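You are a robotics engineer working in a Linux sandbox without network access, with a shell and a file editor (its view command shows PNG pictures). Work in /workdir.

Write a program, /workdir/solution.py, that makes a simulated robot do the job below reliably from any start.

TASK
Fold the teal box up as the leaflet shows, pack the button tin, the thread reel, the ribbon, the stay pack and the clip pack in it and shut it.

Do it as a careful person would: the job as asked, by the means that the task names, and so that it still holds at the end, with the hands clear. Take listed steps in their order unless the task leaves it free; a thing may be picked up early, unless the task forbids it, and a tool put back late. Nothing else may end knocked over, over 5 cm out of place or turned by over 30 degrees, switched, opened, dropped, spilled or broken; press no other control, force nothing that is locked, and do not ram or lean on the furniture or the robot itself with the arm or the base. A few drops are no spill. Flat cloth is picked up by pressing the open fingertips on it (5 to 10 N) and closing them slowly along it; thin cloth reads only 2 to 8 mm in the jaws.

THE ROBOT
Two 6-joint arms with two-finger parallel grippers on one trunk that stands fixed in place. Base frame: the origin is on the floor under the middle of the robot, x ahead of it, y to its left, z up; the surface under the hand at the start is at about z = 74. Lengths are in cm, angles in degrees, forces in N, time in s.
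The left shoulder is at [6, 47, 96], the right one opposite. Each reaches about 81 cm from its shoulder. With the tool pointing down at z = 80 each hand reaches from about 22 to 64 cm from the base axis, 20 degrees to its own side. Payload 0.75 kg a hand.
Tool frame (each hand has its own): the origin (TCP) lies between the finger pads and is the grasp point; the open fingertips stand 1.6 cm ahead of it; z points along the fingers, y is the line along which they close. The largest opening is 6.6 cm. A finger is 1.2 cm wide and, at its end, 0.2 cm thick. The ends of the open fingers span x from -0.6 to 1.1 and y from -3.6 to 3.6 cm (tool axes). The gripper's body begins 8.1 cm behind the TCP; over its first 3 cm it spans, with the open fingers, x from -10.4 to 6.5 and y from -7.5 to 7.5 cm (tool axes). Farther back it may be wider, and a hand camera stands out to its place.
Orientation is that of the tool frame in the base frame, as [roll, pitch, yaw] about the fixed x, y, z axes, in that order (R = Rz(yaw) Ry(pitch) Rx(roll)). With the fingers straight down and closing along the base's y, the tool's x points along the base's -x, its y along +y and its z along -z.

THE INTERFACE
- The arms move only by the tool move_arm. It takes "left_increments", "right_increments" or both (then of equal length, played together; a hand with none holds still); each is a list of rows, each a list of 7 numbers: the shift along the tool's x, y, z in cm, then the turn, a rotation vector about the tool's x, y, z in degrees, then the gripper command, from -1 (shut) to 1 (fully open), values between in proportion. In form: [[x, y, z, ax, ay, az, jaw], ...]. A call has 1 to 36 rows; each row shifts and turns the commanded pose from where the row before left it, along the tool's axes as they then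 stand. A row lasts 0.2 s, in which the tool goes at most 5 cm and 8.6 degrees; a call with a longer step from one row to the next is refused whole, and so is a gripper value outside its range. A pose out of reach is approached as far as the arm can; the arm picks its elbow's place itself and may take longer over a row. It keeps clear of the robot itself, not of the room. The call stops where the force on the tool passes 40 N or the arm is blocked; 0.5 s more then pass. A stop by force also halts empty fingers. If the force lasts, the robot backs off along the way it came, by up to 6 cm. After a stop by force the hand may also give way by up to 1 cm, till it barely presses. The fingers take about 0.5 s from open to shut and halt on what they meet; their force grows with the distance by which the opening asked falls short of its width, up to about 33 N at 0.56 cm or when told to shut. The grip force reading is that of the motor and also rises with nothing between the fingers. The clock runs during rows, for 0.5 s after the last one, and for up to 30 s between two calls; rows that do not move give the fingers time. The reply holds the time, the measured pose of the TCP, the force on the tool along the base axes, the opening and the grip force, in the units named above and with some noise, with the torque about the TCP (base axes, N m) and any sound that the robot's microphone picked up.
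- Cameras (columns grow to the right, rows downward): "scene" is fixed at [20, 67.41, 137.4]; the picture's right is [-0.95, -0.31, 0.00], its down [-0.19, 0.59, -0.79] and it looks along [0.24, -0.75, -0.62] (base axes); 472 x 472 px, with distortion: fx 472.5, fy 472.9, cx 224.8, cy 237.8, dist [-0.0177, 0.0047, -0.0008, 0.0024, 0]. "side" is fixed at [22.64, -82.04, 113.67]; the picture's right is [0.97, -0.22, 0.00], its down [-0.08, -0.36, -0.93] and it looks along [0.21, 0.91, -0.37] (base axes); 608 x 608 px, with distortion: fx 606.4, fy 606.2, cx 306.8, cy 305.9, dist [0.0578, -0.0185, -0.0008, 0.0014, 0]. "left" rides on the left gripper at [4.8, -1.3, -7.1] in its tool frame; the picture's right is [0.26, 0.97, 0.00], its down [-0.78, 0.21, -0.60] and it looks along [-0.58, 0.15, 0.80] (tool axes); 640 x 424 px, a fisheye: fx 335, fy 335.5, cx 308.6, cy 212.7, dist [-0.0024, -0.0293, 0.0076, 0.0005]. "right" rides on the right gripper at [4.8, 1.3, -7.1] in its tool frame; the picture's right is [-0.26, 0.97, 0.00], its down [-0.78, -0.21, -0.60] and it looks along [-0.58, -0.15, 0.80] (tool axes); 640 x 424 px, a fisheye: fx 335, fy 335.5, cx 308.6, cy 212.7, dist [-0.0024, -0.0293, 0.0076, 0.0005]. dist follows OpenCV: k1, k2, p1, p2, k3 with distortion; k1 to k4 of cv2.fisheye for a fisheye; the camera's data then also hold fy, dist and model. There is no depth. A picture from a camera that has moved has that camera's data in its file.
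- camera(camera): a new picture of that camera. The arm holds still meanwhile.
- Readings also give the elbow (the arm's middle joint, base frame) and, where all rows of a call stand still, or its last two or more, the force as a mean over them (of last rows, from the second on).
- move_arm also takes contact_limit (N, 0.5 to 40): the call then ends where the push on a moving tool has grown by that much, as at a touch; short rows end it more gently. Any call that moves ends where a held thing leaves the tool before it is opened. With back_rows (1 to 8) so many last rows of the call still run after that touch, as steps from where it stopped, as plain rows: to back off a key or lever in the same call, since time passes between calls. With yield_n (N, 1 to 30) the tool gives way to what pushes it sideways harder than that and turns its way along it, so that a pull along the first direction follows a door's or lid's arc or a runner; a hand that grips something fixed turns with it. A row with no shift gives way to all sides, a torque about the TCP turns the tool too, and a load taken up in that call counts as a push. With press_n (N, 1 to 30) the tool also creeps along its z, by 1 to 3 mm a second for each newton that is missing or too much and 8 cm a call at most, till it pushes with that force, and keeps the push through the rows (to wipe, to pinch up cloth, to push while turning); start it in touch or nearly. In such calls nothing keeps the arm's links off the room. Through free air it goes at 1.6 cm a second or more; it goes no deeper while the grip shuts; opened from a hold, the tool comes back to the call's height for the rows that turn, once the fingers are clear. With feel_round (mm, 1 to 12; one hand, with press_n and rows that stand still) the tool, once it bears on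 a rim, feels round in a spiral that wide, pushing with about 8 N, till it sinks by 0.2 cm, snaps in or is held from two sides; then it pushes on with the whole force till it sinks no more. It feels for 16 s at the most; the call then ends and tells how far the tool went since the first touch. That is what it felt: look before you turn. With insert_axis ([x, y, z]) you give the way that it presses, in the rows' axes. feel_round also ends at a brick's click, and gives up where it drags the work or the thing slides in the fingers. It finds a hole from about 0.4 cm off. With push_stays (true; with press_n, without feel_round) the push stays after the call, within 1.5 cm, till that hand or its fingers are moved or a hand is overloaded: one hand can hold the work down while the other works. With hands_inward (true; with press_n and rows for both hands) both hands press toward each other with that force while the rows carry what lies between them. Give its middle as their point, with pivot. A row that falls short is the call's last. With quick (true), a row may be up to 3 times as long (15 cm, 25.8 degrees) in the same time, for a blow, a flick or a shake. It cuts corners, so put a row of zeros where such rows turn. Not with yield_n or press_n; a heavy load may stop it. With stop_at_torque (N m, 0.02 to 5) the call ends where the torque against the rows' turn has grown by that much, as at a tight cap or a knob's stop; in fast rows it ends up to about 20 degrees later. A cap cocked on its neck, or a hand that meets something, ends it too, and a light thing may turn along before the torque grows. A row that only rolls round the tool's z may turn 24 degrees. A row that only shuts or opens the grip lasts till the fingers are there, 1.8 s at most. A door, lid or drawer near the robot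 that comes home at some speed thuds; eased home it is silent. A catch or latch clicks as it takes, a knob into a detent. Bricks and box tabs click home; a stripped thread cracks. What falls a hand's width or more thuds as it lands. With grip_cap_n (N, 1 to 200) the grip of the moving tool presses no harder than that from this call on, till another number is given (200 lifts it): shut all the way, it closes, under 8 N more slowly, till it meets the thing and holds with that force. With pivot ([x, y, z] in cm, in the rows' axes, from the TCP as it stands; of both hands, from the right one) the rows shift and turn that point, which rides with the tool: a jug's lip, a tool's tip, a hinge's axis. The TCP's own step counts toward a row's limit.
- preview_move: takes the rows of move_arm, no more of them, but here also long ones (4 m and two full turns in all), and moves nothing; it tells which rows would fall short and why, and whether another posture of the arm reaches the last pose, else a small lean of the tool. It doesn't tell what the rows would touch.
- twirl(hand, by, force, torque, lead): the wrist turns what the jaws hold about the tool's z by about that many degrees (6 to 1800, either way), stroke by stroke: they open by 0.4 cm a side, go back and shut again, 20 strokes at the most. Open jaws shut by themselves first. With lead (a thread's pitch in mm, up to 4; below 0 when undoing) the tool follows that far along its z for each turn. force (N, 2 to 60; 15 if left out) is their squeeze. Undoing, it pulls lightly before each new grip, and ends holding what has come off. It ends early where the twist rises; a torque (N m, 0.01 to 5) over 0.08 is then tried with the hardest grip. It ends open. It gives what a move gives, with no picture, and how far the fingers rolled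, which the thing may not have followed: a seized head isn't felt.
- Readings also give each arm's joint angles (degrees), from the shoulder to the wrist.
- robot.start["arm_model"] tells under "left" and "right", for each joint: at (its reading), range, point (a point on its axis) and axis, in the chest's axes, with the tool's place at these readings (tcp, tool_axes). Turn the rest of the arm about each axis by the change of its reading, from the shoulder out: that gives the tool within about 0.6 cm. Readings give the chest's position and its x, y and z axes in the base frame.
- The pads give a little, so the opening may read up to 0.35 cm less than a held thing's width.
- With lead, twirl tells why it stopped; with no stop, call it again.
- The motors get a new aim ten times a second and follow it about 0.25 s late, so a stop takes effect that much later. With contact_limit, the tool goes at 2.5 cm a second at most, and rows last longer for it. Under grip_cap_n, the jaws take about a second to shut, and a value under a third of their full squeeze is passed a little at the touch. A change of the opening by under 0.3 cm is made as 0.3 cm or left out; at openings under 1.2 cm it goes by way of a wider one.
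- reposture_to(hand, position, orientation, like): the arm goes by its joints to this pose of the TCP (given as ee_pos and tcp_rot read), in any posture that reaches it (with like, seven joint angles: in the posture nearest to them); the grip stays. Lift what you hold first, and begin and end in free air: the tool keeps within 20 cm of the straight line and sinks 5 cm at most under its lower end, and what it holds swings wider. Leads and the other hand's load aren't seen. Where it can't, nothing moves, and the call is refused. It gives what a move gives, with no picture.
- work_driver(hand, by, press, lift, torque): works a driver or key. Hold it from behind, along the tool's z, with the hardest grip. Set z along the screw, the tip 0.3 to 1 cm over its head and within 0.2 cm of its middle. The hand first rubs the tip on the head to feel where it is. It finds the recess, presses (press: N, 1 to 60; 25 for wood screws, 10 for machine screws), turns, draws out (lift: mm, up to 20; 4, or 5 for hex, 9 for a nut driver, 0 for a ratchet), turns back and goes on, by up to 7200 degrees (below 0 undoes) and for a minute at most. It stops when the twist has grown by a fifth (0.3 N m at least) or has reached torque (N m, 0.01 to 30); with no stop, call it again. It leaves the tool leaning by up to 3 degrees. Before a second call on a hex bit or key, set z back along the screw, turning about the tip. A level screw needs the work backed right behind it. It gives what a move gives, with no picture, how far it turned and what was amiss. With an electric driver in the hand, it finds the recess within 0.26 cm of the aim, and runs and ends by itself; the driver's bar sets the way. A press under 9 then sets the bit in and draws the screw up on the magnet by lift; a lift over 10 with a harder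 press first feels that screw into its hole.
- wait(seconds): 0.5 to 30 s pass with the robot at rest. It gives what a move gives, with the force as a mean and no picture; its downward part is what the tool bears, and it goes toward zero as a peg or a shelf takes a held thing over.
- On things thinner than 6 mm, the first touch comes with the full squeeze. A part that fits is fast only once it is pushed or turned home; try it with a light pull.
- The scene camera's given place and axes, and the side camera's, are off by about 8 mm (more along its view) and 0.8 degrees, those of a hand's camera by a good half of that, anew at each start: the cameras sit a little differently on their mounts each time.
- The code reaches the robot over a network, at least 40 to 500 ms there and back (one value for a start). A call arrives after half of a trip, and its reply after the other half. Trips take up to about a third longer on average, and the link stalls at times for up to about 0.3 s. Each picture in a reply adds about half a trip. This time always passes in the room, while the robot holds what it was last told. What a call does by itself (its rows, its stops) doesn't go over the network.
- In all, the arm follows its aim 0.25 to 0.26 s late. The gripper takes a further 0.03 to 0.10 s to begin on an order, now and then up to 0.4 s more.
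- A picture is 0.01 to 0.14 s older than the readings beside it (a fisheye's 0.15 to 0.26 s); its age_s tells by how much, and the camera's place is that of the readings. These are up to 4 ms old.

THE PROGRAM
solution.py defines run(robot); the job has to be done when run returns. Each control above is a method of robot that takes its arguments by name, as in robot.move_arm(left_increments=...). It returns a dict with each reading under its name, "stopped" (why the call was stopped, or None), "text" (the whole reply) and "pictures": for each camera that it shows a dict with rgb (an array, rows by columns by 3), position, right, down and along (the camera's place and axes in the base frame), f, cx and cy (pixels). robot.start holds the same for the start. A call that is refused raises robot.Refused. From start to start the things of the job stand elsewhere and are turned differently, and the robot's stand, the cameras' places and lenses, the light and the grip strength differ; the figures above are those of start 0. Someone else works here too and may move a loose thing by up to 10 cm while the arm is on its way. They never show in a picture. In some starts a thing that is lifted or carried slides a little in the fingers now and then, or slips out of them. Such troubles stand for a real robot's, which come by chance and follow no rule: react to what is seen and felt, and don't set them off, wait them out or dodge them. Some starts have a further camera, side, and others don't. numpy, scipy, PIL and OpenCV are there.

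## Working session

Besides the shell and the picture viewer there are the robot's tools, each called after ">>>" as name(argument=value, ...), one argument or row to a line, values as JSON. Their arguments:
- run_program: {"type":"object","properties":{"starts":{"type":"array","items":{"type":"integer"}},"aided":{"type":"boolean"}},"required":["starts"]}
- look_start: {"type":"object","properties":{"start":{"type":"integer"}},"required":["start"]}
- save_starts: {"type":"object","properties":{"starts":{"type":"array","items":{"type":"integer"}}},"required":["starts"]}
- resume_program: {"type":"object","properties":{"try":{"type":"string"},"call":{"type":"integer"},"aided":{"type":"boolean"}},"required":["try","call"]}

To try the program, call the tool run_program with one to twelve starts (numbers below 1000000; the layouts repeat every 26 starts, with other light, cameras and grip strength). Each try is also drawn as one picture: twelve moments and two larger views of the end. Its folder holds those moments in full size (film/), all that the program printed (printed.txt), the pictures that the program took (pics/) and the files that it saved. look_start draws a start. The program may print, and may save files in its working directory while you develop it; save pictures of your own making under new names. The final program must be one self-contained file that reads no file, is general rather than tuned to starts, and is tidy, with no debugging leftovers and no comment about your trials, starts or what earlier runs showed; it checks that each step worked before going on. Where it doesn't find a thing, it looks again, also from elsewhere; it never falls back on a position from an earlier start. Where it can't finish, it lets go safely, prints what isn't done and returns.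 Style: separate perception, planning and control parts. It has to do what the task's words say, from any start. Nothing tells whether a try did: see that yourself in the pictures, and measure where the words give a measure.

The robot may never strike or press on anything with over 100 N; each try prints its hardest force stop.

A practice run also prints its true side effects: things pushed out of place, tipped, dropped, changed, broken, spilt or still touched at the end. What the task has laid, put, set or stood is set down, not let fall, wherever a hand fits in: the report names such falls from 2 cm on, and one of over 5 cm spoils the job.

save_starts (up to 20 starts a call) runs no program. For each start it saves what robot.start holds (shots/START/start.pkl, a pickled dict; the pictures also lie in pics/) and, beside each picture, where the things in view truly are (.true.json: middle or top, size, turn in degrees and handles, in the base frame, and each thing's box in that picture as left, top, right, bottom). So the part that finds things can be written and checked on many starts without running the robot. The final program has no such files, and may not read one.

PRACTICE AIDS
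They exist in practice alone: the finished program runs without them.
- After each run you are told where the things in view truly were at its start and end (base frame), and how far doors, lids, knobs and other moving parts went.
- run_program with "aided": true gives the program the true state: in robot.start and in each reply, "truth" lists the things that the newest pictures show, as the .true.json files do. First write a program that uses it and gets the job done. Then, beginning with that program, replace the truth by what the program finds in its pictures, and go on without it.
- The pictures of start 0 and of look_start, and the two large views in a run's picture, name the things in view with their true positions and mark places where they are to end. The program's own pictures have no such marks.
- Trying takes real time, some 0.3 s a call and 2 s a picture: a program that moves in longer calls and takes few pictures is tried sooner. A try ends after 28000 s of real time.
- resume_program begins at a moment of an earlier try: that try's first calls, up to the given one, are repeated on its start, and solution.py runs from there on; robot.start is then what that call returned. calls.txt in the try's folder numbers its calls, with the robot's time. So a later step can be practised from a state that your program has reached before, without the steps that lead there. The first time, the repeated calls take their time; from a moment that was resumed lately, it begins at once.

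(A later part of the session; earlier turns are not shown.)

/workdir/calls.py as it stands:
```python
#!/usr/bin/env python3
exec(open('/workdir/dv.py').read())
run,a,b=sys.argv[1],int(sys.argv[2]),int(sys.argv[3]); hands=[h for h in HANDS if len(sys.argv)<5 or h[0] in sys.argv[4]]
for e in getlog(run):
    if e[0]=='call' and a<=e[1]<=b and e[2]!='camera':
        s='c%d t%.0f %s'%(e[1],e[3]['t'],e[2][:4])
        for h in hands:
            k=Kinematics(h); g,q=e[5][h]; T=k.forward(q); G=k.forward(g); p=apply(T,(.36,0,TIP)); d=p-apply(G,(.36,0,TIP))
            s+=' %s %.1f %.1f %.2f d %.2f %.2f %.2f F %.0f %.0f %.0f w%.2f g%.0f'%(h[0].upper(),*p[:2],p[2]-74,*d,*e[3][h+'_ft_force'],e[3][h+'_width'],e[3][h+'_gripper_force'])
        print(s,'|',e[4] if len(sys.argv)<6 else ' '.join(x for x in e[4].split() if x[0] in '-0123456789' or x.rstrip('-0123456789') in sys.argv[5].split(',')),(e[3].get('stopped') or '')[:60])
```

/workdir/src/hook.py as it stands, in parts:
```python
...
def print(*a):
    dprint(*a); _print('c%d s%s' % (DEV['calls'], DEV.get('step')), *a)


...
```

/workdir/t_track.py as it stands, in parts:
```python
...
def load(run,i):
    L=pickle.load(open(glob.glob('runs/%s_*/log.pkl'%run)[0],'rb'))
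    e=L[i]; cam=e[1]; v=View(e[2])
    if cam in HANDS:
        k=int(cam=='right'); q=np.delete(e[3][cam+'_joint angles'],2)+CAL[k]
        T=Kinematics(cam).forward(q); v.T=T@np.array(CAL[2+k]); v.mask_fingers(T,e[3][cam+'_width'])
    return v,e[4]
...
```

```bash
cd /workdir; grep -A14 "== 12" runs/063_start22/dev.txt | cut -c1-100; c=$(python3 -c "
import pickle;print(pickle.load(open('runs/063_start22/states.pkl','rb'))[12]['calls'])"); ./calls.py 063_start22 $((c+4)) $((c+24)) l BW,L,FL | cut -c1-120; grep -A16 "== 16" runs/063_start12/dev.txt | grep -v "button\|thread\|ribbon" | cut -c1-100;  ./calls.py 063_start12 390 394 r X | cut -c1-100
```

```text
== 12 raise the back wall c287 t700
  c290 t706 #401 100/1 @38.4 1.6 2 err 0.18 -0.05 0.04 0.3   
  c295 t718 #408 160/3 @38.4 1.5 2 err 0.16 -0.07 0.04 0.4 BW-0 L1 | 
  c302 t736 #417 275/2 @38.5 1.4 2 err 0.25 -0.35 -0.01 -0.1 BW4 L26 | 
  c304 t740 #421 267/2 @38.4 1.4 2 err 0.22 -0.30 0.02 -0.1 BW5 L26 | 
  c311 t760 #430 205/7 @37.5 3.0 3 err 0.01 -0.16 0.14 -0.3 BW4 L25 | 
  c313 t765 #434 265/2 @37.6 3.0 3 err 0.10 -0.21 -0.03 -0.2 BW10 L17 | 
  c320 t786 #443 205/4 @37.5 2.5 5 err -0.12 -0.20 -0.05 -0.4 BW7 L20 | 
  c322 t791 #447 268/3 @37.8 2.4 5 err 0.19 -0.28 -0.04 0.0 BW9 L19 | 
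Setback: the back wall doesn't stay up
  c334 t820 #462 7/63 @37.8 2.4 5 err 0.79 -1.19 0.00 -14.9 BW48 L3 | L20
  c334 t820 #463 284/7 @37.1 3.6 19 err 0.10 -0.02 -0.19 -0.6 BW8 L14 | L20
  c336 t825 #467 95/2 @37.3 3.6 20 err 0.32 0.02 0.01 -0.1 BW5 L21 | L20
  c341 t840 #474 97/1 @39.9 2.7 1 err 0.35 -0.06 -0.03 -0.1   
  c346 t852 #481 266/3 @39.8 2.6 1 err 0.26 -0.31 -0.06 -0.2 BW7 L21 | 
c291 t711 move L 28.3 29.6 20.46 d 0.03 -0.13 0.06 F 6 -4 2 w6.60 g0 | 38.2 1.6 2.0 
c292 t713 move L 28.3 29.6 20.46 d 0.03 -0.13 0.06 F 5 -4 2 w6.60 g0 | 38.2 1.6 2.0 
c293 t715 move L 28.3 29.6 20.46 d 0.03 -0.13 0.06 F 6 -5 2 w6.60 g0 | 38.2 1.6 2.0 
c294 t718 move L 37.2 31.1 12.58 d -0.03 0.03 -0.01 F -8 2 0 w6.60 g0 | 38.2 1.6 2.0 FL59 
c296 t721 move L 37.0 31.6 6.46 d -0.12 0.24 -0.12 F 1 -0 4 w3.50 g0 | 38.2 1.6 2.0 L0 FL59 
c297 t723 move L 37.2 28.7 1.34 d -0.04 0.16 -0.14 F -6 2 4 w3.50 g0 | 38.2 1.6 2.0 L0 FL59 
c298 t725 move L 37.3 28.5 1.44 d 0.12 -0.08 -0.04 F -8 1 6 w0.18 g33 | 38.2 1.6 2.0 L0 FL60 
c299 t733 move L 37.7 24.4 16.77 d 0.29 -0.13 0.14 F 0 0 -6 w3.98 g0 | 38.2 1.7 2.0 L22 FL59 
c300 t734 move L 37.5 24.3 18.09 d 0.13 -0.09 0.19 F -0 0 -6 w3.98 g0 | 38.2 1.7 2.0 L22 FL59 
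c301 t736 move L 37.3 27.8 23.02 d 0.01 -0.01 0.12 F 10 -4 2 w6.58 g0 | 38.2 1.7 2.0 FL59 
c303 t740 move L 37.4 28.8 20.05 d -0.16 -0.11 -0.06 F 2 -0 5 w6.58 g0 | 38.2 1.7 2.0 FL59 
c305 t745 move L 37.7 31.9 17.57 d 0.31 0.08 -0.10 F 3 0 3 w6.58 g0 | 38.2 1.7 2.0 FL59 
c306 t747 move L 37.6 31.8 5.78 d 0.13 0.04 0.11 F -6 -1 6 w6.58 g0 | 38.2 1.7 2.0 L22 FL59 
c307 t750 move L 38.1 10.0 5.68 d -0.01 0.03 0.00 F -6 4 6 w6.58 g0 | 37.8 2.8 0.0 BW9 
c308 t752 move L 38.5 8.1 5.72 d 0.27 0.09 0.04 F -6 5 6 w6.58 g0 | 37.9 2.4 0.0 BW9 
c309 t757 move L 37.9 24.0 5.62 d 0.26 0.02 -0.05 F 6 -1 -8 w6.58 g0 | 37.6 5.8 1.0 BW10 L23 FL59 
c310 t760 move L 37.8 21.0 29.08 d 0.05 0.04 0.08 F 1 -0 -5 w6.58 g0 | 37.5 3.2 3.0 
== 16 pack the stay pack c386 t876
  c388 t879 #540 209/1 @39.3 1.1 2 err 0.28 0.32 0.02 -0.8   
     #542 clip p 0.30 @43.8 1.1 73.2 err -9.71 30.71 -1.58 tilt 0
     #546 stay p 0.77 @44.0 -33.2 74.9 err 0.13 0.36 0.10 tilt 0
Setback: the stay pack isn't between the fingers
  c400 t899 #557 132/25 @38.8 1.4 2 err -0.20 0.58 -0.13 -1.1   
  c402 t903 #561 184/12 @39.3 1.1 2 err 0.26 0.31 0.04 -0.7   
     #566 stay p 0.76 @49.2 -34.3 75.0 err -0.13 0.28 0.20 tilt 0
     #566 clip p 0.75 @53.4 -29.4 75.0 err -0.10 0.18 0.20 tilt 0
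c390 t885 move R 41.5 -32.8 9.29 d 0.01 -0.23 -0.08 F 7 5 -3 w6.61 g0 | 39.0 0.8 3.0 
c391 t886 move R 42.0 -32.9 7.17 d -0.17 -0.19 -0.33 F -6 -3 3 w6.61 g0 | 39.0 0.8 3.0 
c393 t889 move R 44.1 -33.4 1.71 d 0.03 -0.12 -0.15 F -6 -2 4 w4.79 g0 | 39.0 0.8 3.0 
c394 t891 move R 44.2 -33.3 1.76 d 0.15 -0.07 -0.10 F -0 -0 2 w1.71 g0 | 39.0 0.8 3.0 
```

```bash
cd /workdir && wc -l src/*.py && cat mkd.sh && cat src/p0_head.py src/p1_model.py
```

```text
    81 src/a_geom.py
    21 src/dev_ctl.py
    93 src/dev_flat.py
   345 src/dev_fold.py
    46 src/dev_kin.py
   107 src/dev_lid.py
   280 src/dev_rig.py
   135 src/hook.py
    98 src/p0_head.py
   157 src/p1_model.py
   309 src/p2_see.py
    65 src/p3_items.py
   356 src/p4_plan.py
   196 src/p5_ctl.py
   448 src/p6_job.py
  2737 total
#!/bin/bash
# ./mkd.sh STOP [run step] : dev build; prints the call to resume from
cd /workdir
cat src/p[0-9]*.py src/hook.py > solution.py
echo "STOP = ${1:-99}; MOST = ${M:-2}; SKIP = (${SKIP})" >> solution.py
if [ -n "$2" ]; then
python3 - "$2" "$3" >> solution.py <<'P'
import sys,pickle,glob
d=glob.glob('runs/%s*'%sys.argv[1])[0]
st=pickle.load(open(d+'/states.pkl','rb'))[int(sys.argv[2])]
print('RESUME = (%r, %d)'%(pickle.dumps(st),int(sys.argv[2])))
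print('resume',d[5:],'call',st['calls'],file=sys.stderr)
P
else echo "RESUME = None" >> solution.py; fi
[ -n "$X" ] && cat $X >> solution.py
python3 -m py_compile solution.py
"""Folds the teal box, packs the five trims into it and shuts it.

Parts: geometry, models of the arm and the box, perception, planning, control, and the job.
Lengths are in cm, angles in degrees and forces in N. The box frame has its origin under the
middle of the floor, y toward the lid and z up.
"""
import re
from typing import NamedTuple

import cv2
import numpy as np
from scipy.ndimage import map_coordinates, maximum_filter1d
from scipy.optimize import least_squares
from scipy.spatial.transform import Rotation


class Setback(Exception):
    """A step went wrong in a way that a new attempt may mend."""


class Unfinished(Exception):
    """A step could not be done."""


# ---------------------------------------------------------------- geometry

UP = np.array([0, 0, 1.0])


def unit(v):
    v = np.asarray(v, float)
    return v / (np.linalg.norm(v, axis=-1, keepdims=True) + 1e-12)


def dot(a, b):
    return (a * b).sum(-1)


def sin(a):
    return np.sin(np.radians(a))


def cos(a):
    return np.cos(np.radians(a))


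def bearing(v):
    return np.degrees(np.arctan2(v[1], v[0]))


def heading(a):
    return np.array([cos(a), sin(a)])


def rot(vector):
    return cv2.Rodrigues(np.radians(np.asarray(vector, float)))[0]


def rotvec(R):
    return Rotation.from_matrix(R).as_rotvec(degrees=True)


def pose(R=None, p=(0, 0, 0)):
    T = np.eye(4)
    if R is not None:
        T[:3, :3] = R
    T[:3, 3] = p
    return T


def planar(x, y, z, yaw):
    return pose(rot([0, 0, yaw]), (x, y, z))


def shifted(T, by):
    return pose(None, by) @ T


def raised(T, by):
    return shifted(T, by * UP)


def inv(T):
    return pose(T[:3, :3].T, -T[:3, :3].T @ T[:3, 3])


def apply(T, points):
    return np.asarray(points, float) @ T[:3, :3].T + T[:3, 3]


def about(point, vector):
    """A turn by the rotation vector about the point."""
    R = rot(vector)
    return pose(R, point - R @ point)


def grid(*axes):
    return np.stack(np.meshgrid(*axes, indexing="ij"), -1).reshape(-1, len(axes))


# ---------------------------------------------------------------- models

TABLE = 74.0
CARD = 0.15     # half of the card's thickness
OPEN = 6.6      # widest opening of the jaws
TIP = 1.6       # the fingertips' lead over the TCP
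TIP_EDGE = (-0.13, 0.36, 0.85)      # along the tool's x: one corner of a fingertip, its middle, the other
HANDS = {"left": 1, "right": -1}
SIDES = {"left": -1, "right": 1}


class Kinematics:
    """The six-joint chain of one arm, with angles as the readings give them."""
    UPPER, FORE, HAND = 30.594, 30.0, 19.98
    LOW = np.array([-175, -104, 2, -171, -105, -171.0])
    HIGH = np.array([175, 70, 178, 171, 124, 171.0])
    TOOL = np.array([[0, 0, 1.0], [0, 1, 0], [-1, 0, 0]])

    def __init__(self, hand):
        self.sign = HANDS[hand]
        self.shoulder = np.array([6.0, 47.0 * self.sign, 96.0])

    def chain(self, q):
        """The tool's pose, the joints' axes and a point on each."""
        s = self.sign
        upper = rot([0, 0, -s * q[0]]) @ rot([0, q[1], 0])
        elbow = self.shoulder + upper @ [6.0, 0, 30.0]
        fore = upper @ rot([0, q[2] - 90, 0])
        wrist = elbow + fore[:, 0] * self.FORE
        hand = fore @ rot([-s * q[3], 0, 0]) @ rot([0, q[4], 0])
        T = pose(hand @ rot([-s * q[5], 0, 0]) @ self.TOOL, wrist + hand[:, 0] * self.HAND)
        axes = np.array([[0, 0, -s], upper[:, 1], upper[:, 1], -s * fore[:, 0], hand[:, 1], -s * hand[:, 0]])
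        return T, axes, np.array([self.shoulder, self.shoulder, elbow, wrist, wrist, wrist])

    def forward(self, q):
        return self.chain(q)[0]

    def span(self, T):
        """From the shoulder to the wrist."""
        return T[:3, 3] - T[:3, 2] * self.HAND - self.shoulder

    def inverse(self, T):
        """Joint angles with the elbow up and the wrist bent forward."""
        s, w = self.sign, self.span(T)
        d = np.linalg.norm(w)
        if d > self.UPPER + self.FORE - 0.05:
            raise Setback("a place is out of reach")
        rise = np.degrees(np.arcsin(w[2] / d))
        at_shoulder = np.degrees(np.arccos((self.UPPER ** 2 + d * d - self.FORE ** 2) / (2 * self.UPPER * d)))
        at_wrist = np.degrees(np.arccos((self.FORE ** 2 + d * d - self.UPPER ** 2) / (2 * self.FORE * d)))
        q1 = 78.69 - rise - at_shoulder
        q2 = 90 - q1 - rise + at_wrist
        fore = rot([0, 0, bearing(w)]) @ rot([0, q1 + q2 - 90, 0])
        e = Rotation.from_matrix(fore.T @ T[:3, :3] @ self.TOOL.T).as_euler("XYX", degrees=True)
        return np.array([-s * bearing(w), q1, q2, -s * e[0], e[1], -s * e[2]])

    def ease(self, poses):
        """How far a run of poses stays from the joints' limits, a straight wrist and full stretch."""
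        stretch = max(np.linalg.norm(self.span(T)) for T in poses)
        if stretch > 60:
            return -stretch
        q = np.array([self.inverse(T) for T in poses])
        if len(q) > 1 and np.abs(np.diff(q, axis=0)).max() > 150:
            return -50.0
        return min((q - self.LOW).min(), (self.HIGH - q).min(), 2 * (q[:, 4].min() - 14), 5 * (60 - stretch))


def blank_panels():
    """Each panel of the flat blank: its parent, a point on its crease, the way outward, its outline."""
    def whole(half):
        return half + [(-x, y) for x, y in reversed(half)]

    inner = [(3.3, -17.05), (3.9, -17.36), (6.8, -17.36), (7.4, -17.05), (9.11, -17.05), (9.38, -12.83)]
    panels = {
        "floor": (None, (0, 0), (0, 0), whole([(9.65, -7.66), (9.65, 7.66)])),
        "front wall": ("floor", (0, -7.66), (0, -1), whole([(9.85, -12.17), (9.85, -7.66)])),
        "wall top": ("front wall", (0, -12.17), (0, -1), whole([(9.6, -12.83), (9.6, -12.17)])),
        "inner wall": ("wall top", (0, -12.83), (0, -1), whole(inner)),
        "back wall": ("floor", (0, 7.66), (0, 1), whole([(9.65, 7.66), (9.65, 12.15)])),
        "lid": ("back wall", (0, 12.15), (0, 1), whole([(9.2, 12.15), (9.2, 26.5)])),
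        "flap": ("lid", (0, 26.5), (0, 1), whole([(8.65, 26.5), (7.5, 29.97)]))}
    for side, k in SIDES.items():
        def mirrored(outline):
            return [(k * x, y) for x, y in outline][::k]

        panels[side + " side"] = ("floor", (9.65 * k, 0), (k, 0), mirrored(
            [(9.65, -7.32), (14.16, -7.32), (14.16, 7.32), (9.65, 7.32)]))
        panels[side + " front ear"] = (side + " side", (12 * k, -7.32), (0, -1), mirrored(
            [(10, -13.05), (13, -13.05), (13.97, -11.05), (13.97, -7.32), (10, -7.32)]))
        panels[side + " back ear"] = (side + " side", (12 * k, 7.32), (0, 1), mirrored(
            [(10, 7.32), (13.96, 7.32), (13.96, 10.45), (12.96, 12.45), (10, 12.45)]))
        panels[side + " wing"] = ("lid", (9.2 * k, 20), (k, 0), mirrored(
            [(9.2, 12.9), (9.8, 12.95), (10.7, 13.42), (11.75, 14.67), (12.85, 16.7), (12.85, 24.23), (9.2, 25.63)]))
    return panels


PANELS = blank_panels()
NAMES = list(PANELS)
SLOTS = [[(x, -7.12), (x, -6.68), (x + 3.5, -6.68), (x + 3.5, -7.12)] for x in (-7.1, 3.6)]


def carried(name):
    """The panel and all that hang on it."""
    return [name] + [n for child in NAMES if PANELS[child][0] == name for n in carried(child)]


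def crease_of(name):
    """A point on the panel's crease and the axis about which it folds, in the flat blank."""
    _, point, out, _ = PANELS[name]
    return np.array([*point, CARD]), np.array([out[1], -out[0], 0.0])


class Box:
    """The box's place and the angle of each crease."""

    def __init__(self, T, angles=None):
        self.T = T.copy()
        self.angles = dict(angles or dict.fromkeys(NAMES[1:], 0.0))

    def frames(self):
        """For each panel, the map from the flat blank to the base frame."""
        frames = {"floor": self.T}
        for name in NAMES[1:]:
            point, axis = crease_of(name)
            frames[name] = frames[PANELS[name][0]] @ about(point, axis * self.angles[name])
        return np.array(list(frames.values()))


class Trim(NamedTuple):
    """A thing to pack; the jaws close across its width."""
    length: float
    width: float
    height: float
    round: bool
    tint: tuple     # ranges of its top's brightness, redness and yellowness, as logarithms against the table's
    slot: tuple     # its place in the box, and the hand's azimuth there

    def rim(self):
        """Points round the top, and the way outward at each."""
        if self.round:
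            out = heading(np.arange(0, 360, 15)).T
            points = out * self.width / 2
        else:
            out = np.repeat([(1.0, 0), (0, 1), (-1, 0), (0, -1)], 6, axis=0)
            along = out[:, ::-1] * np.tile(np.linspace(-0.75, 0.75, 6), 4)[:, None]
            points = (out + along) * [self.length / 2, self.width / 2]
        return np.c_[points, np.full(24, self.height)], np.c_[out, np.zeros(24)]


WHITE = ((0.2, 2), (-0.15, 0.15), (-0.2, 0.22))
TRIMS = {"button tin": Trim(4.3, 4.3, 2.2, True, ((-0.6, 0.45), (-0.15, 0.15), (-0.2, 0.22)), (-3.6, 3.5, 75)),
         "thread reel": Trim(3.05, 3.05, 3, True, WHITE, (4.8, -1.9, 90)),
         "ribbon": Trim(4.03, 4.03, 1.8, True, ((-1, 0.2), (0.5, 2), (-0.3, 0.35)), (3.4, 3.5, 70)),
         "stay pack": Trim(5.5, 2.8, 2, False, ((-0.3, 0.8), (0, 0.35), (0.72, 3)), (0, -1.9, 90)),
         "clip pack": Trim(5, 3.4, 2.2, False, WHITE, (-4.9, -1.9, 90))}
```

```bash
cd /workdir && cat src/p4_plan.py
```

```text
# ---------------------------------------------------------------- planning

class Step(NamedTuple):
    """One row of a move: the true tool pose, the opening, and the force to exert at a point of the tool."""
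    T: np.ndarray
    opening: float = None
    force: tuple = (0, 0, 0)
    contact: tuple = (TIP_EDGE[1], 0, TIP)


class Fold(NamedTuple):
    """Where an edge panel is pinched, the angle that it has to keep, and how far it is bent for that."""
    point: tuple
    inward: tuple
    turn: int
    length: float
    rest: float
    top: float


FOLDS = {"left side": Fold((-9.65, 4), (1, 0), 1, 4.51, 82, 153),
         "right side": Fold((9.65, 5), (-1, 0), -1, 4.51, 82, 153),
         "inner wall": Fold((0, -12.5), (0, 1), 1, 4.55, 10, 48),
         "flap": Fold((0, 26.5), (0, -1), -1, 3.47, 48, 108),
         "left wing": Fold((-9.2, 20), (1, 0), 1, 3.65, 88, 160),
         "right wing": Fold((9.2, 20), (-1, 0), -1, 3.65, 88, 160)}

# Places for the box at which the hands reach its sides, its nearest ear, its front and its lid.
SIDE_PLACE, EAR_PLACE, FRONT_PLACE, LID_PLACE = (
    planar(x, y, TABLE, yaw) for x, y, yaw in ((42, 17, 0), (42, 3.5, 6), (36.8, 2.4, -20), (39.5, 2.5, 0)))


def tool(azimuth, tilt, roll=0):
    """A tool tilted from straight down toward the azimuth; with no roll its camera is underneath."""
    return rot([0, 0, azimuth]) @ rot([0, 180 - tilt, 0]) @ rot([0, 0, roll])


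def tip_at(R, point, edge=1, y=0):
    """The tool pose that has a point of a fingertip's edge at the given point."""
    return pose(R, np.asarray(point, float) - R @ [TIP_EDGE[edge], y, TIP])


def line(poses, step=1.5, turn=6.0, **fields):
    """Steps along straight lines from the first pose through the others."""
    steps = []
    for A, B in zip(poses, poses[1:]):
        shift, vector = B[:3, 3] - A[:3, 3], rotvec(A[:3, :3].T @ B[:3, :3])
        count = int(max(np.linalg.norm(shift) / step, np.linalg.norm(vector) / turn) - 1e-3) + 1
        steps += [Step(pose(A[:3, :3] @ rot(vector * k), A[:3, 3] + shift * k), **fields)
                  for k in np.arange(1, count + 1) / count]
    return steps


def swing(kin, A, B, opening=None):
    """Steps from one pose to another by an even turn of the joints, with no dip on the way."""
    start, end = kin.inverse(A), kin.inverse(B)
    for count in range(1, 200):
        shares = np.arange(count + 1) / count
        poses = [kin.forward(start + (end - start) * k) for k in shares]
        poses = [raised(T, max(0, np.interp(k, (0, 1), (A[2, 3], B[2, 3])) - T[2, 3])) for T, k in zip(poses, shares)]
        if len(line(poses, 3.5, 7.5)) == count:
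            break
    return [Step(T, opening) for T in poses[1:]]


def pressing(box, point, azimuth, tilt):
    """The pose at which the shut fingertips rest on a point of the box."""
    return box.T @ tip_at(tool(azimuth, tilt), point, 2)


def sliding(box, place, point, R, force=10):
    """Steps that press on a point of the box and take it along to where it lies at the new place."""
    turn = bearing((place @ inv(box.T))[:2, 0])
    shift = place[:3, 3] - box.T[:3, 3]
    shares = np.linspace(0, 1, int((np.linalg.norm(shift) + 0.35 * abs(turn)) / 0.8) + 3)
    tips = np.array([apply(box.T @ planar(0, 0, 0, turn * k), point) + shift * k for k in shares])
    return [Step(tip_at(R, tip, 2), force=force * (0.4 * move / (np.linalg.norm(move) + 0.02) - UP))
            for tip, move in zip(tips[[0, *range(len(tips))]], np.diff(tips, axis=0, prepend=tips[[0, 0]]))]


class Section:
    """A crease on the table seen end-on: u runs across it and z up, and the jaws close in that plane."""

    def __init__(self, box, point, inward, turn=1):
        u = np.array([*inward, 0.0])
        self.T, self.turn = box.T @ pose(np.column_stack([u, np.cross(UP, u), UP]), (*point, 0)), turn

    def grip(self, u, z, tilt, width=OPEN, finger=1):
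        """The pose with the inner (1) or outer (-1) fingertip at (u, z), pointing outward by the tilt."""
        R = rot([0, tilt, 0]) @ [[0, self.turn, 0], [self.turn, 0, 0], [0, 0, -1]]
        return self.T @ tip_at(R, (u, 0, z), y=finger * self.turn * width / 2)

    def vector(self, u, z):
        return self.T[:3, :3] @ [u, 0, z]


class Pinch(Section):
    """Folds an edge panel with one hand: the inner fingertip pins the card while the outer one lifts the panel."""
    LEAN = -2.5

    def __init__(self, box, fold, angle, farthest=3.2):
        super().__init__(box, fold.point, fold.inward, fold.turn)
        self.length, self.angle, self.weight = fold.length, angle, np.interp(angle, (20, 35), (27, 20))
        self.pin = min(farthest, OPEN - 0.55 - fold.length * cos(angle))

    def face(self, angle, r):
        """From the pinning fingertip to the panel's outer face, r from the crease."""
        return np.stack([-r * cos(angle) - CARD * sin(angle) - self.pin, r * sin(angle) - CARD * (1 + cos(angle))], -1)

    def touch(self, tilt, angle):
        """The opening at which the outer finger meets the panel, and how far up that finger its edge lies."""
        points = self.face(angle, np.linspace(0, self.length, 91)) - [0, 0.2 * sin(tilt)]
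        up = points @ heading(90 - tilt)
        return (points @ heading(180 - tilt) - 0.092 * up)[up >= min(0, up.max())].max(), up[-1]

    def step(self, tilt, width, opening=None, inward=0, share=1):
        return Step(self.grip(self.pin, 2 * CARD + 0.2 * sin(max(tilt, 0)), tilt, width),
                    width if opening is None else opening, self.vector(inward, -self.weight * share),
                    (TIP_EDGE[1], self.turn * width / 2, TIP))

    def brace(self, angle):
        """The inward push that keeps the pin from sliding under the hard squeeze that a flat panel needs."""
        return 6 * np.clip(1.5 - angle / 30, 0, 1) * (self.angle < 25)

    def squeeze(self):
        return np.interp(self.angle, (3, 25), (18, 9))

    def above(self, z):
        return self.grip(self.pin, z, self.LEAN)

    def pinning(self):
        return [Step(self.above(0.6))] + [self.step(self.LEAN, OPEN, share=k) for k in (0, 0.5, 1)]

    def closing(self):
        width = self.touch(self.LEAN, self.angle)[0]
        widths = np.linspace(OPEN, width - 0.15, 3 + int(OPEN - width))[1:]
        return [self.step(self.LEAN, w, width - 1, self.brace(self.angle) * (w < width)) for w in widths]

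    def course(self, top, most_tilt):
        """Tilt, opening and angle along a stroke: the edge rides on the pad, then slides up it."""
        seat, course = self.touch(self.LEAN, self.angle)[1], [(self.LEAN - 1.2, OPEN, self.angle)]
        for angle in np.linspace(self.angle, top, int((top - self.angle) / 4) + 2)[1:]:
            edge = self.face(angle, self.length)
            tilt = bearing(edge * [-1, 1]) - np.degrees(np.arcsin(np.clip(seat / np.linalg.norm(edge), -1, 1)))
            tilt = max(tilt, course[-1][0] + 1.2)
            if tilt > most_tilt and angle - most_tilt < 58:
                break
            tilt = min(tilt, most_tilt)
            course.append((tilt, self.touch(tilt, angle)[0], angle))
        return course[1:]

    def rising(self, top, width):
        """One stroke toward the angle top, from the opening at which the fingers met the panel."""
        course = self.course(top, 33)
        if not course or course[-1][2] < top:
            course = self.course(top, 43)
        misfit = np.clip(width - self.touch(self.LEAN, self.angle)[0], -0.6, 0.2) * np.linspace(1, 0, len(course))
        steps = [self.step(t, w + d, max(1.3, w + d - 1), self.brace(a)) for (t, w, a), d in zip(course, misfit)]
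        return steps + steps[-1:] * (10 if course[-1][2] > 120 else 2) + self.releasing(*course[-1][:2])

    def bending(self, top):
        """The outer fingertip presses the standing panel over to the angle top; gives the ways there and back."""
        course = []
        for angle in np.arange(top, 69, -5)[::-1]:
            tip = self.face(angle, 0.68 * self.length * np.interp(angle, (70, 110), (0.2, 1))) - [0, 0.1]
            course.append((bearing(tip * [-1, 1]), np.linalg.norm(tip)))
        over, back = [*np.linspace((self.LEAN, OPEN), course[0], 6)[1:-1], *course], course[-3:-10:-2]
        return [self.step(*c) for c in over], [self.step(*c) for c in back] + self.releasing(*back[-1])

    def releasing(self, tilt, width):
        steps = [self.step(tilt, w) for w in np.linspace(width + 0.3, OPEN, int((OPEN - width) / 0.7) + 2)]
        steps += [self.step(tilt, OPEN, share=0)]
        return steps + line([steps[-1].T, raised(steps[-1].T, 0.5), raised(steps[-1].T, 6)])


class Twist:
    """Bends an ear about its upright crease, held by its faces from above."""

    def __init__(self, box, name, kin, top):
        self.box, self.angle = box, box.angles[name]
        self.corner = np.sign(PANELS[name][1])
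        self.lean = 3.3 * cos(box.angles[PANELS[name][0]])

        def merit(option):
            ease = kin.ease([self.grip(angle, turn=option[1]) for angle in np.linspace(-15, option[0], 7)])
            return option[0] + 5 * min(ease, 0) + 0.01 * ease

        self.top, self.turn = max(((t, turn) for t in range(top - 15, top + 1, 3) for turn in (1, -1)), key=merit)

    def grip(self, angle, z=2.5, out=0.1, turn=None):
        along = np.array([-sin(angle), cos(angle), 0]) * [*self.corner, 0]
        x = along * (turn or self.turn)
        point = np.array([*self.corner * [9.65 + out, 7.32], z]) + 4.2 * along
        return self.box.T @ tip_at(np.column_stack([x, np.cross(x, UP), -UP]), point)

    def above(self, z):
        return self.grip(self.angle, z, self.lean)

    def lookout(self):
        inward = np.array([cos(self.angle), sin(self.angle), 0]) * [*-self.corner, 0]
        return shifted(self.above(12), self.box.T[:3, :3] @ inward * 3.5)

    def closing(self):
        return line([self.above(2.5), self.grip(self.angle)], 0.15, opening=0) + [Step(self.grip(self.angle))] * 2

    def bending(self):
        rest = 0.586 * self.top - 7.5
        angles = [*np.arange(self.top, self.angle, -7.5)[::-1], *[self.top] * 10, *np.arange(self.top, rest, -7.5)]
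        return ([Step(self.grip(a)) for a in angles] + [Step(self.grip(rest, z), 3) for z in (2.6, 2.7, 2.8)]
                + line([self.grip(rest, 2.8), self.grip(rest, 8)], 2))


class Front(Section):
    """Raises the front wall, rolls the inner wall over it and seats its tabs."""

    def __init__(self, box):
        super().__init__(box, (0, -7.66), (0, 1))
        self.wall, self.bend = box.angles["front wall"], box.angles["wall top"] + box.angles["inner wall"]

    @staticmethod
    def inner_point(wall, bend, off):
        """Outside the inner wall by off, 3 cm from its crease."""
        lengths, angles = [4.51, 0.66, 3.0, off], wall + np.array([0, 0.38 * bend, bend, bend - 90])
        return heading(180 - angles) @ lengths + [0, CARD]

    def before_raising(self, z):
        return self.grip(-10.8, z, -34, finger=-1)

    def raising(self):
        """The outer finger slides under the inner wall and swings the front wall up by it."""
        steps = [Step(self.grip(u, 0.33, -34, finger=-1), OPEN) for u in (-10.4, -10, -9.6, -9.2, -8.7)]
        for angle in (*range(5, 101, 5), *[100] * 6, *range(90, 44, -10)):
            r, width = np.interp(angle, (0, 25, 60), (8.7, 7.7, 7.4)), np.interp(angle, (15, 50), (OPEN, 3))
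            steps.append(Step(self.grip(*r * heading(180 - angle) + [0, CARD], -34, width, -1), width))
        return steps + line([steps[-1].T, self.grip(-10, 9, -34, 3, -1)])

    def before_rolling(self, back):
        return self.grip(*self.inner_point(self.wall, self.bend, 1.5) + [-back / 2, back], -25)

    def rolling(self):
        """The inner finger pushes the inner wall over the top and down."""
        keys = np.array([[self.wall, self.bend, -25, 0], [86, max(28, self.bend), -18, 3.5],
                         [90, max(60, self.bend), -10, 7], [90, 95, 0, 7], [88, 135, 0, 7]])
        steps = []
        for k in (*np.arange(0.125, 1, 0.125), *np.arange(1, 3.1, 0.25), *np.linspace(3, 3.7, 5)[1:]):
            wall, bend, tilt, push = (np.interp(k, range(len(keys)), key) for key in keys.T)
            force = push * self.vector(*heading(90 - wall - bend) * [bend < 95, 1])
            steps.append(Step(self.grip(*self.inner_point(wall, bend, 0.2), tilt), OPEN, force, (0, OPEN / 2, TIP)))
        return steps

    def sinking(self):
        return [Step(self.grip(3.2, z, 0, w), w, -7 * UP, (0, w / 2, TIP))
                for z, w in zip(np.linspace(3.3, 0.7, 7), (5.8, 4.8, 3.8, 3.5, 3.5, 3.5, 3.5))]

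    def clamping(self, z):
        """Shutting the jaws swings the inner wall upright; they stay up, so as not to jam its tabs on the floor."""
        widths = (3.5, 3.2, 2.8, 2.4, 2.0, 1.6, 1.3, 1.0, 1.0, 1.0)
        return [Step(self.grip(w - 0.15, z + 0.03 * i, -0.5 * i, w), w * (w > 1.5)) for i, w in enumerate(widths)]

    def astride(self, z, tilt=0):
        return self.grip(0.33, z, tilt, 0)

    def seating(self):
        """Rocking the hard grip draws the inner wall down along the front wall, its tabs into the slots."""
        return ([Step(self.astride(1.6, tilt), opening) for tilt, opening in
                 [(-2, 1.7), (-5, 1.7), *[(-5, 0)] * 3, *[(t, 0) for t in range(-3, 10, 2)], (9, 0), (9, 0),
                  *[(3, 2.2)] * 3]] + line([self.astride(1.6, 3), self.astride(8)]))


class Back(Section):
    """Raises the back wall and the lid, and brings the lid down."""

    def __init__(self, box):
        super().__init__(box, (0, 7.66), (0, 1))
        self.wall, self.lid, self.flap = (box.angles[name] for name in ("back wall", "lid", "flap"))

    def flap_point(self, wall, lid, flap, along):
        return heading(np.cumsum([wall, lid, flap])) @ [4.49, 14.35, along] + [0, CARD]

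    def on_flap(self, angle, along=1.2):
        """The grip on the flap while back wall and lid share the angle."""
        return self.grip(*self.flap_point(0.56 * angle, 0.44 * angle, self.flap, along),
                         max(90 - self.flap - angle, -30), 0)

    def lifting(self, top):
        rest = 0.586 * top - 13
        angles = [*np.arange(top, self.wall + self.lid, -5)[::-1], *[top] * 5, *np.arange(top, rest, -7)]
        return ([Step(self.on_flap(a)) for a in angles] + [Step(self.on_flap(rest, b), 4) for b in (1.3, 1.45, 1.6)]
                + line([self.on_flap(rest, 1.6), self.on_flap(rest, 8)]))

    def straddle(self, tilt, back=0.0, z=2.6):
        """One finger behind the back wall, the other on the lid."""
        return self.grip(CARD + back, z, tilt)

    def lookout(self):
        u, z = self.flap_point(self.wall, self.lid, self.flap, 0)
        return self.grip(u + 6, z + 11, 25)

    def behind(self):
        """Where the straddling hand is clear of the lid's end."""
        return self.straddle(68, self.flap_point(self.wall, self.lid, self.flap, 0)[0] + 7)

    def tuck(self, lid, ahead, below, push=0):
        """One fingertip on the lid, the other ahead of the flap's crease and below the lid's plane."""
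        crease, along, out = self.flap_point(90, lid, 0, 0), heading(90 + lid), heading(lid)
        rear, front = crease - 2.4 * along + CARD * out, crease + ahead * along - below * out
        width = np.linalg.norm(rear - front)
        return Step(self.grip(*rear, -bearing(rear - front), width), width, self.vector(push, 0), (0, -width / 2, TIP))

    def tucking(self, keys):
        return [self.tuck(*key) for a, b in zip(keys, keys[1:])
                for key in np.linspace(a, b, int(np.max(np.abs(np.subtract(b, a)) / [1, 0.25, 0.2, 1])) + 2)[1:]]


class Grasp(NamedTuple):
    """Holds a trim, standing on the point foot, by its sides."""
    trim: Trim
    foot: np.ndarray
    azimuth: float
    tilt: float

    def pose(self, back=0):
        return tip_at(tool(self.azimuth, self.tilt), self.foot + 0.48 * self.trim.height * UP) @ pose(None, -back * UP)

    def aloft(self):
        """The pose at which the trim clears the box's walls."""
        return raised(self.pose(), TABLE + 6.2 - self.foot[2])

    def moved_to(self, T):
        turn = (bearing(T[:2, 0]) - self.azimuth + 90) % 180 - 90
        return self._replace(foot=T[:3, 3], azimuth=self.azimuth + turn * (not self.trim.round))

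    def in_slot(self, box):
        x, y, azimuth = self.trim.slot
        return self._replace(foot=apply(box.T, (x, y, CARD)), azimuth=azimuth + bearing(box.T[:2, 0]))

    def before(self, box):
        """The pose in front of the box from which the trim goes straight to its slot."""
        return shifted(self.in_slot(box).aloft(), -(12 + self.trim.slot[1]) * box.T[:3, 1])

    def releasing(self, width):
        return [Step(self.pose(), width + 0.9)] * 4 + line([self.pose(), self.pose(7)], 1)


def best_grasp(trim, T, box, kin, obstacles):
    """The grasp at which the arm is at ease, here and in the box, and the fingers have room."""
    def merit(grasp):
        fingers = apply(grasp.pose(), [(0, k * (trim.width / 2 + 1), TIP) for k in (-1, 1)])
        room = min([2, *(np.linalg.norm((fingers - point)[:, :2], axis=1).min() for point in obstacles)])
        way = line([grasp.pose(8), grasp.pose(), grasp.aloft(), grasp.before(box), grasp.in_slot(box).pose()], 9, 25)
        return min(kin.ease([step.T for step in way]), 15) + 6 * room + 0.1 * grasp.tilt - 0.02 * abs(grasp.azimuth - 70)

    azimuths = np.arange(-50, 131, 15) if trim.round else bearing(T[:2, 0]) + np.array([-180, 0, 180])
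    return max((Grasp(trim, T[:3, 3], azimuth, tilt) for azimuth in azimuths for tilt in (4, 12, 20, 28)), key=merit)
```

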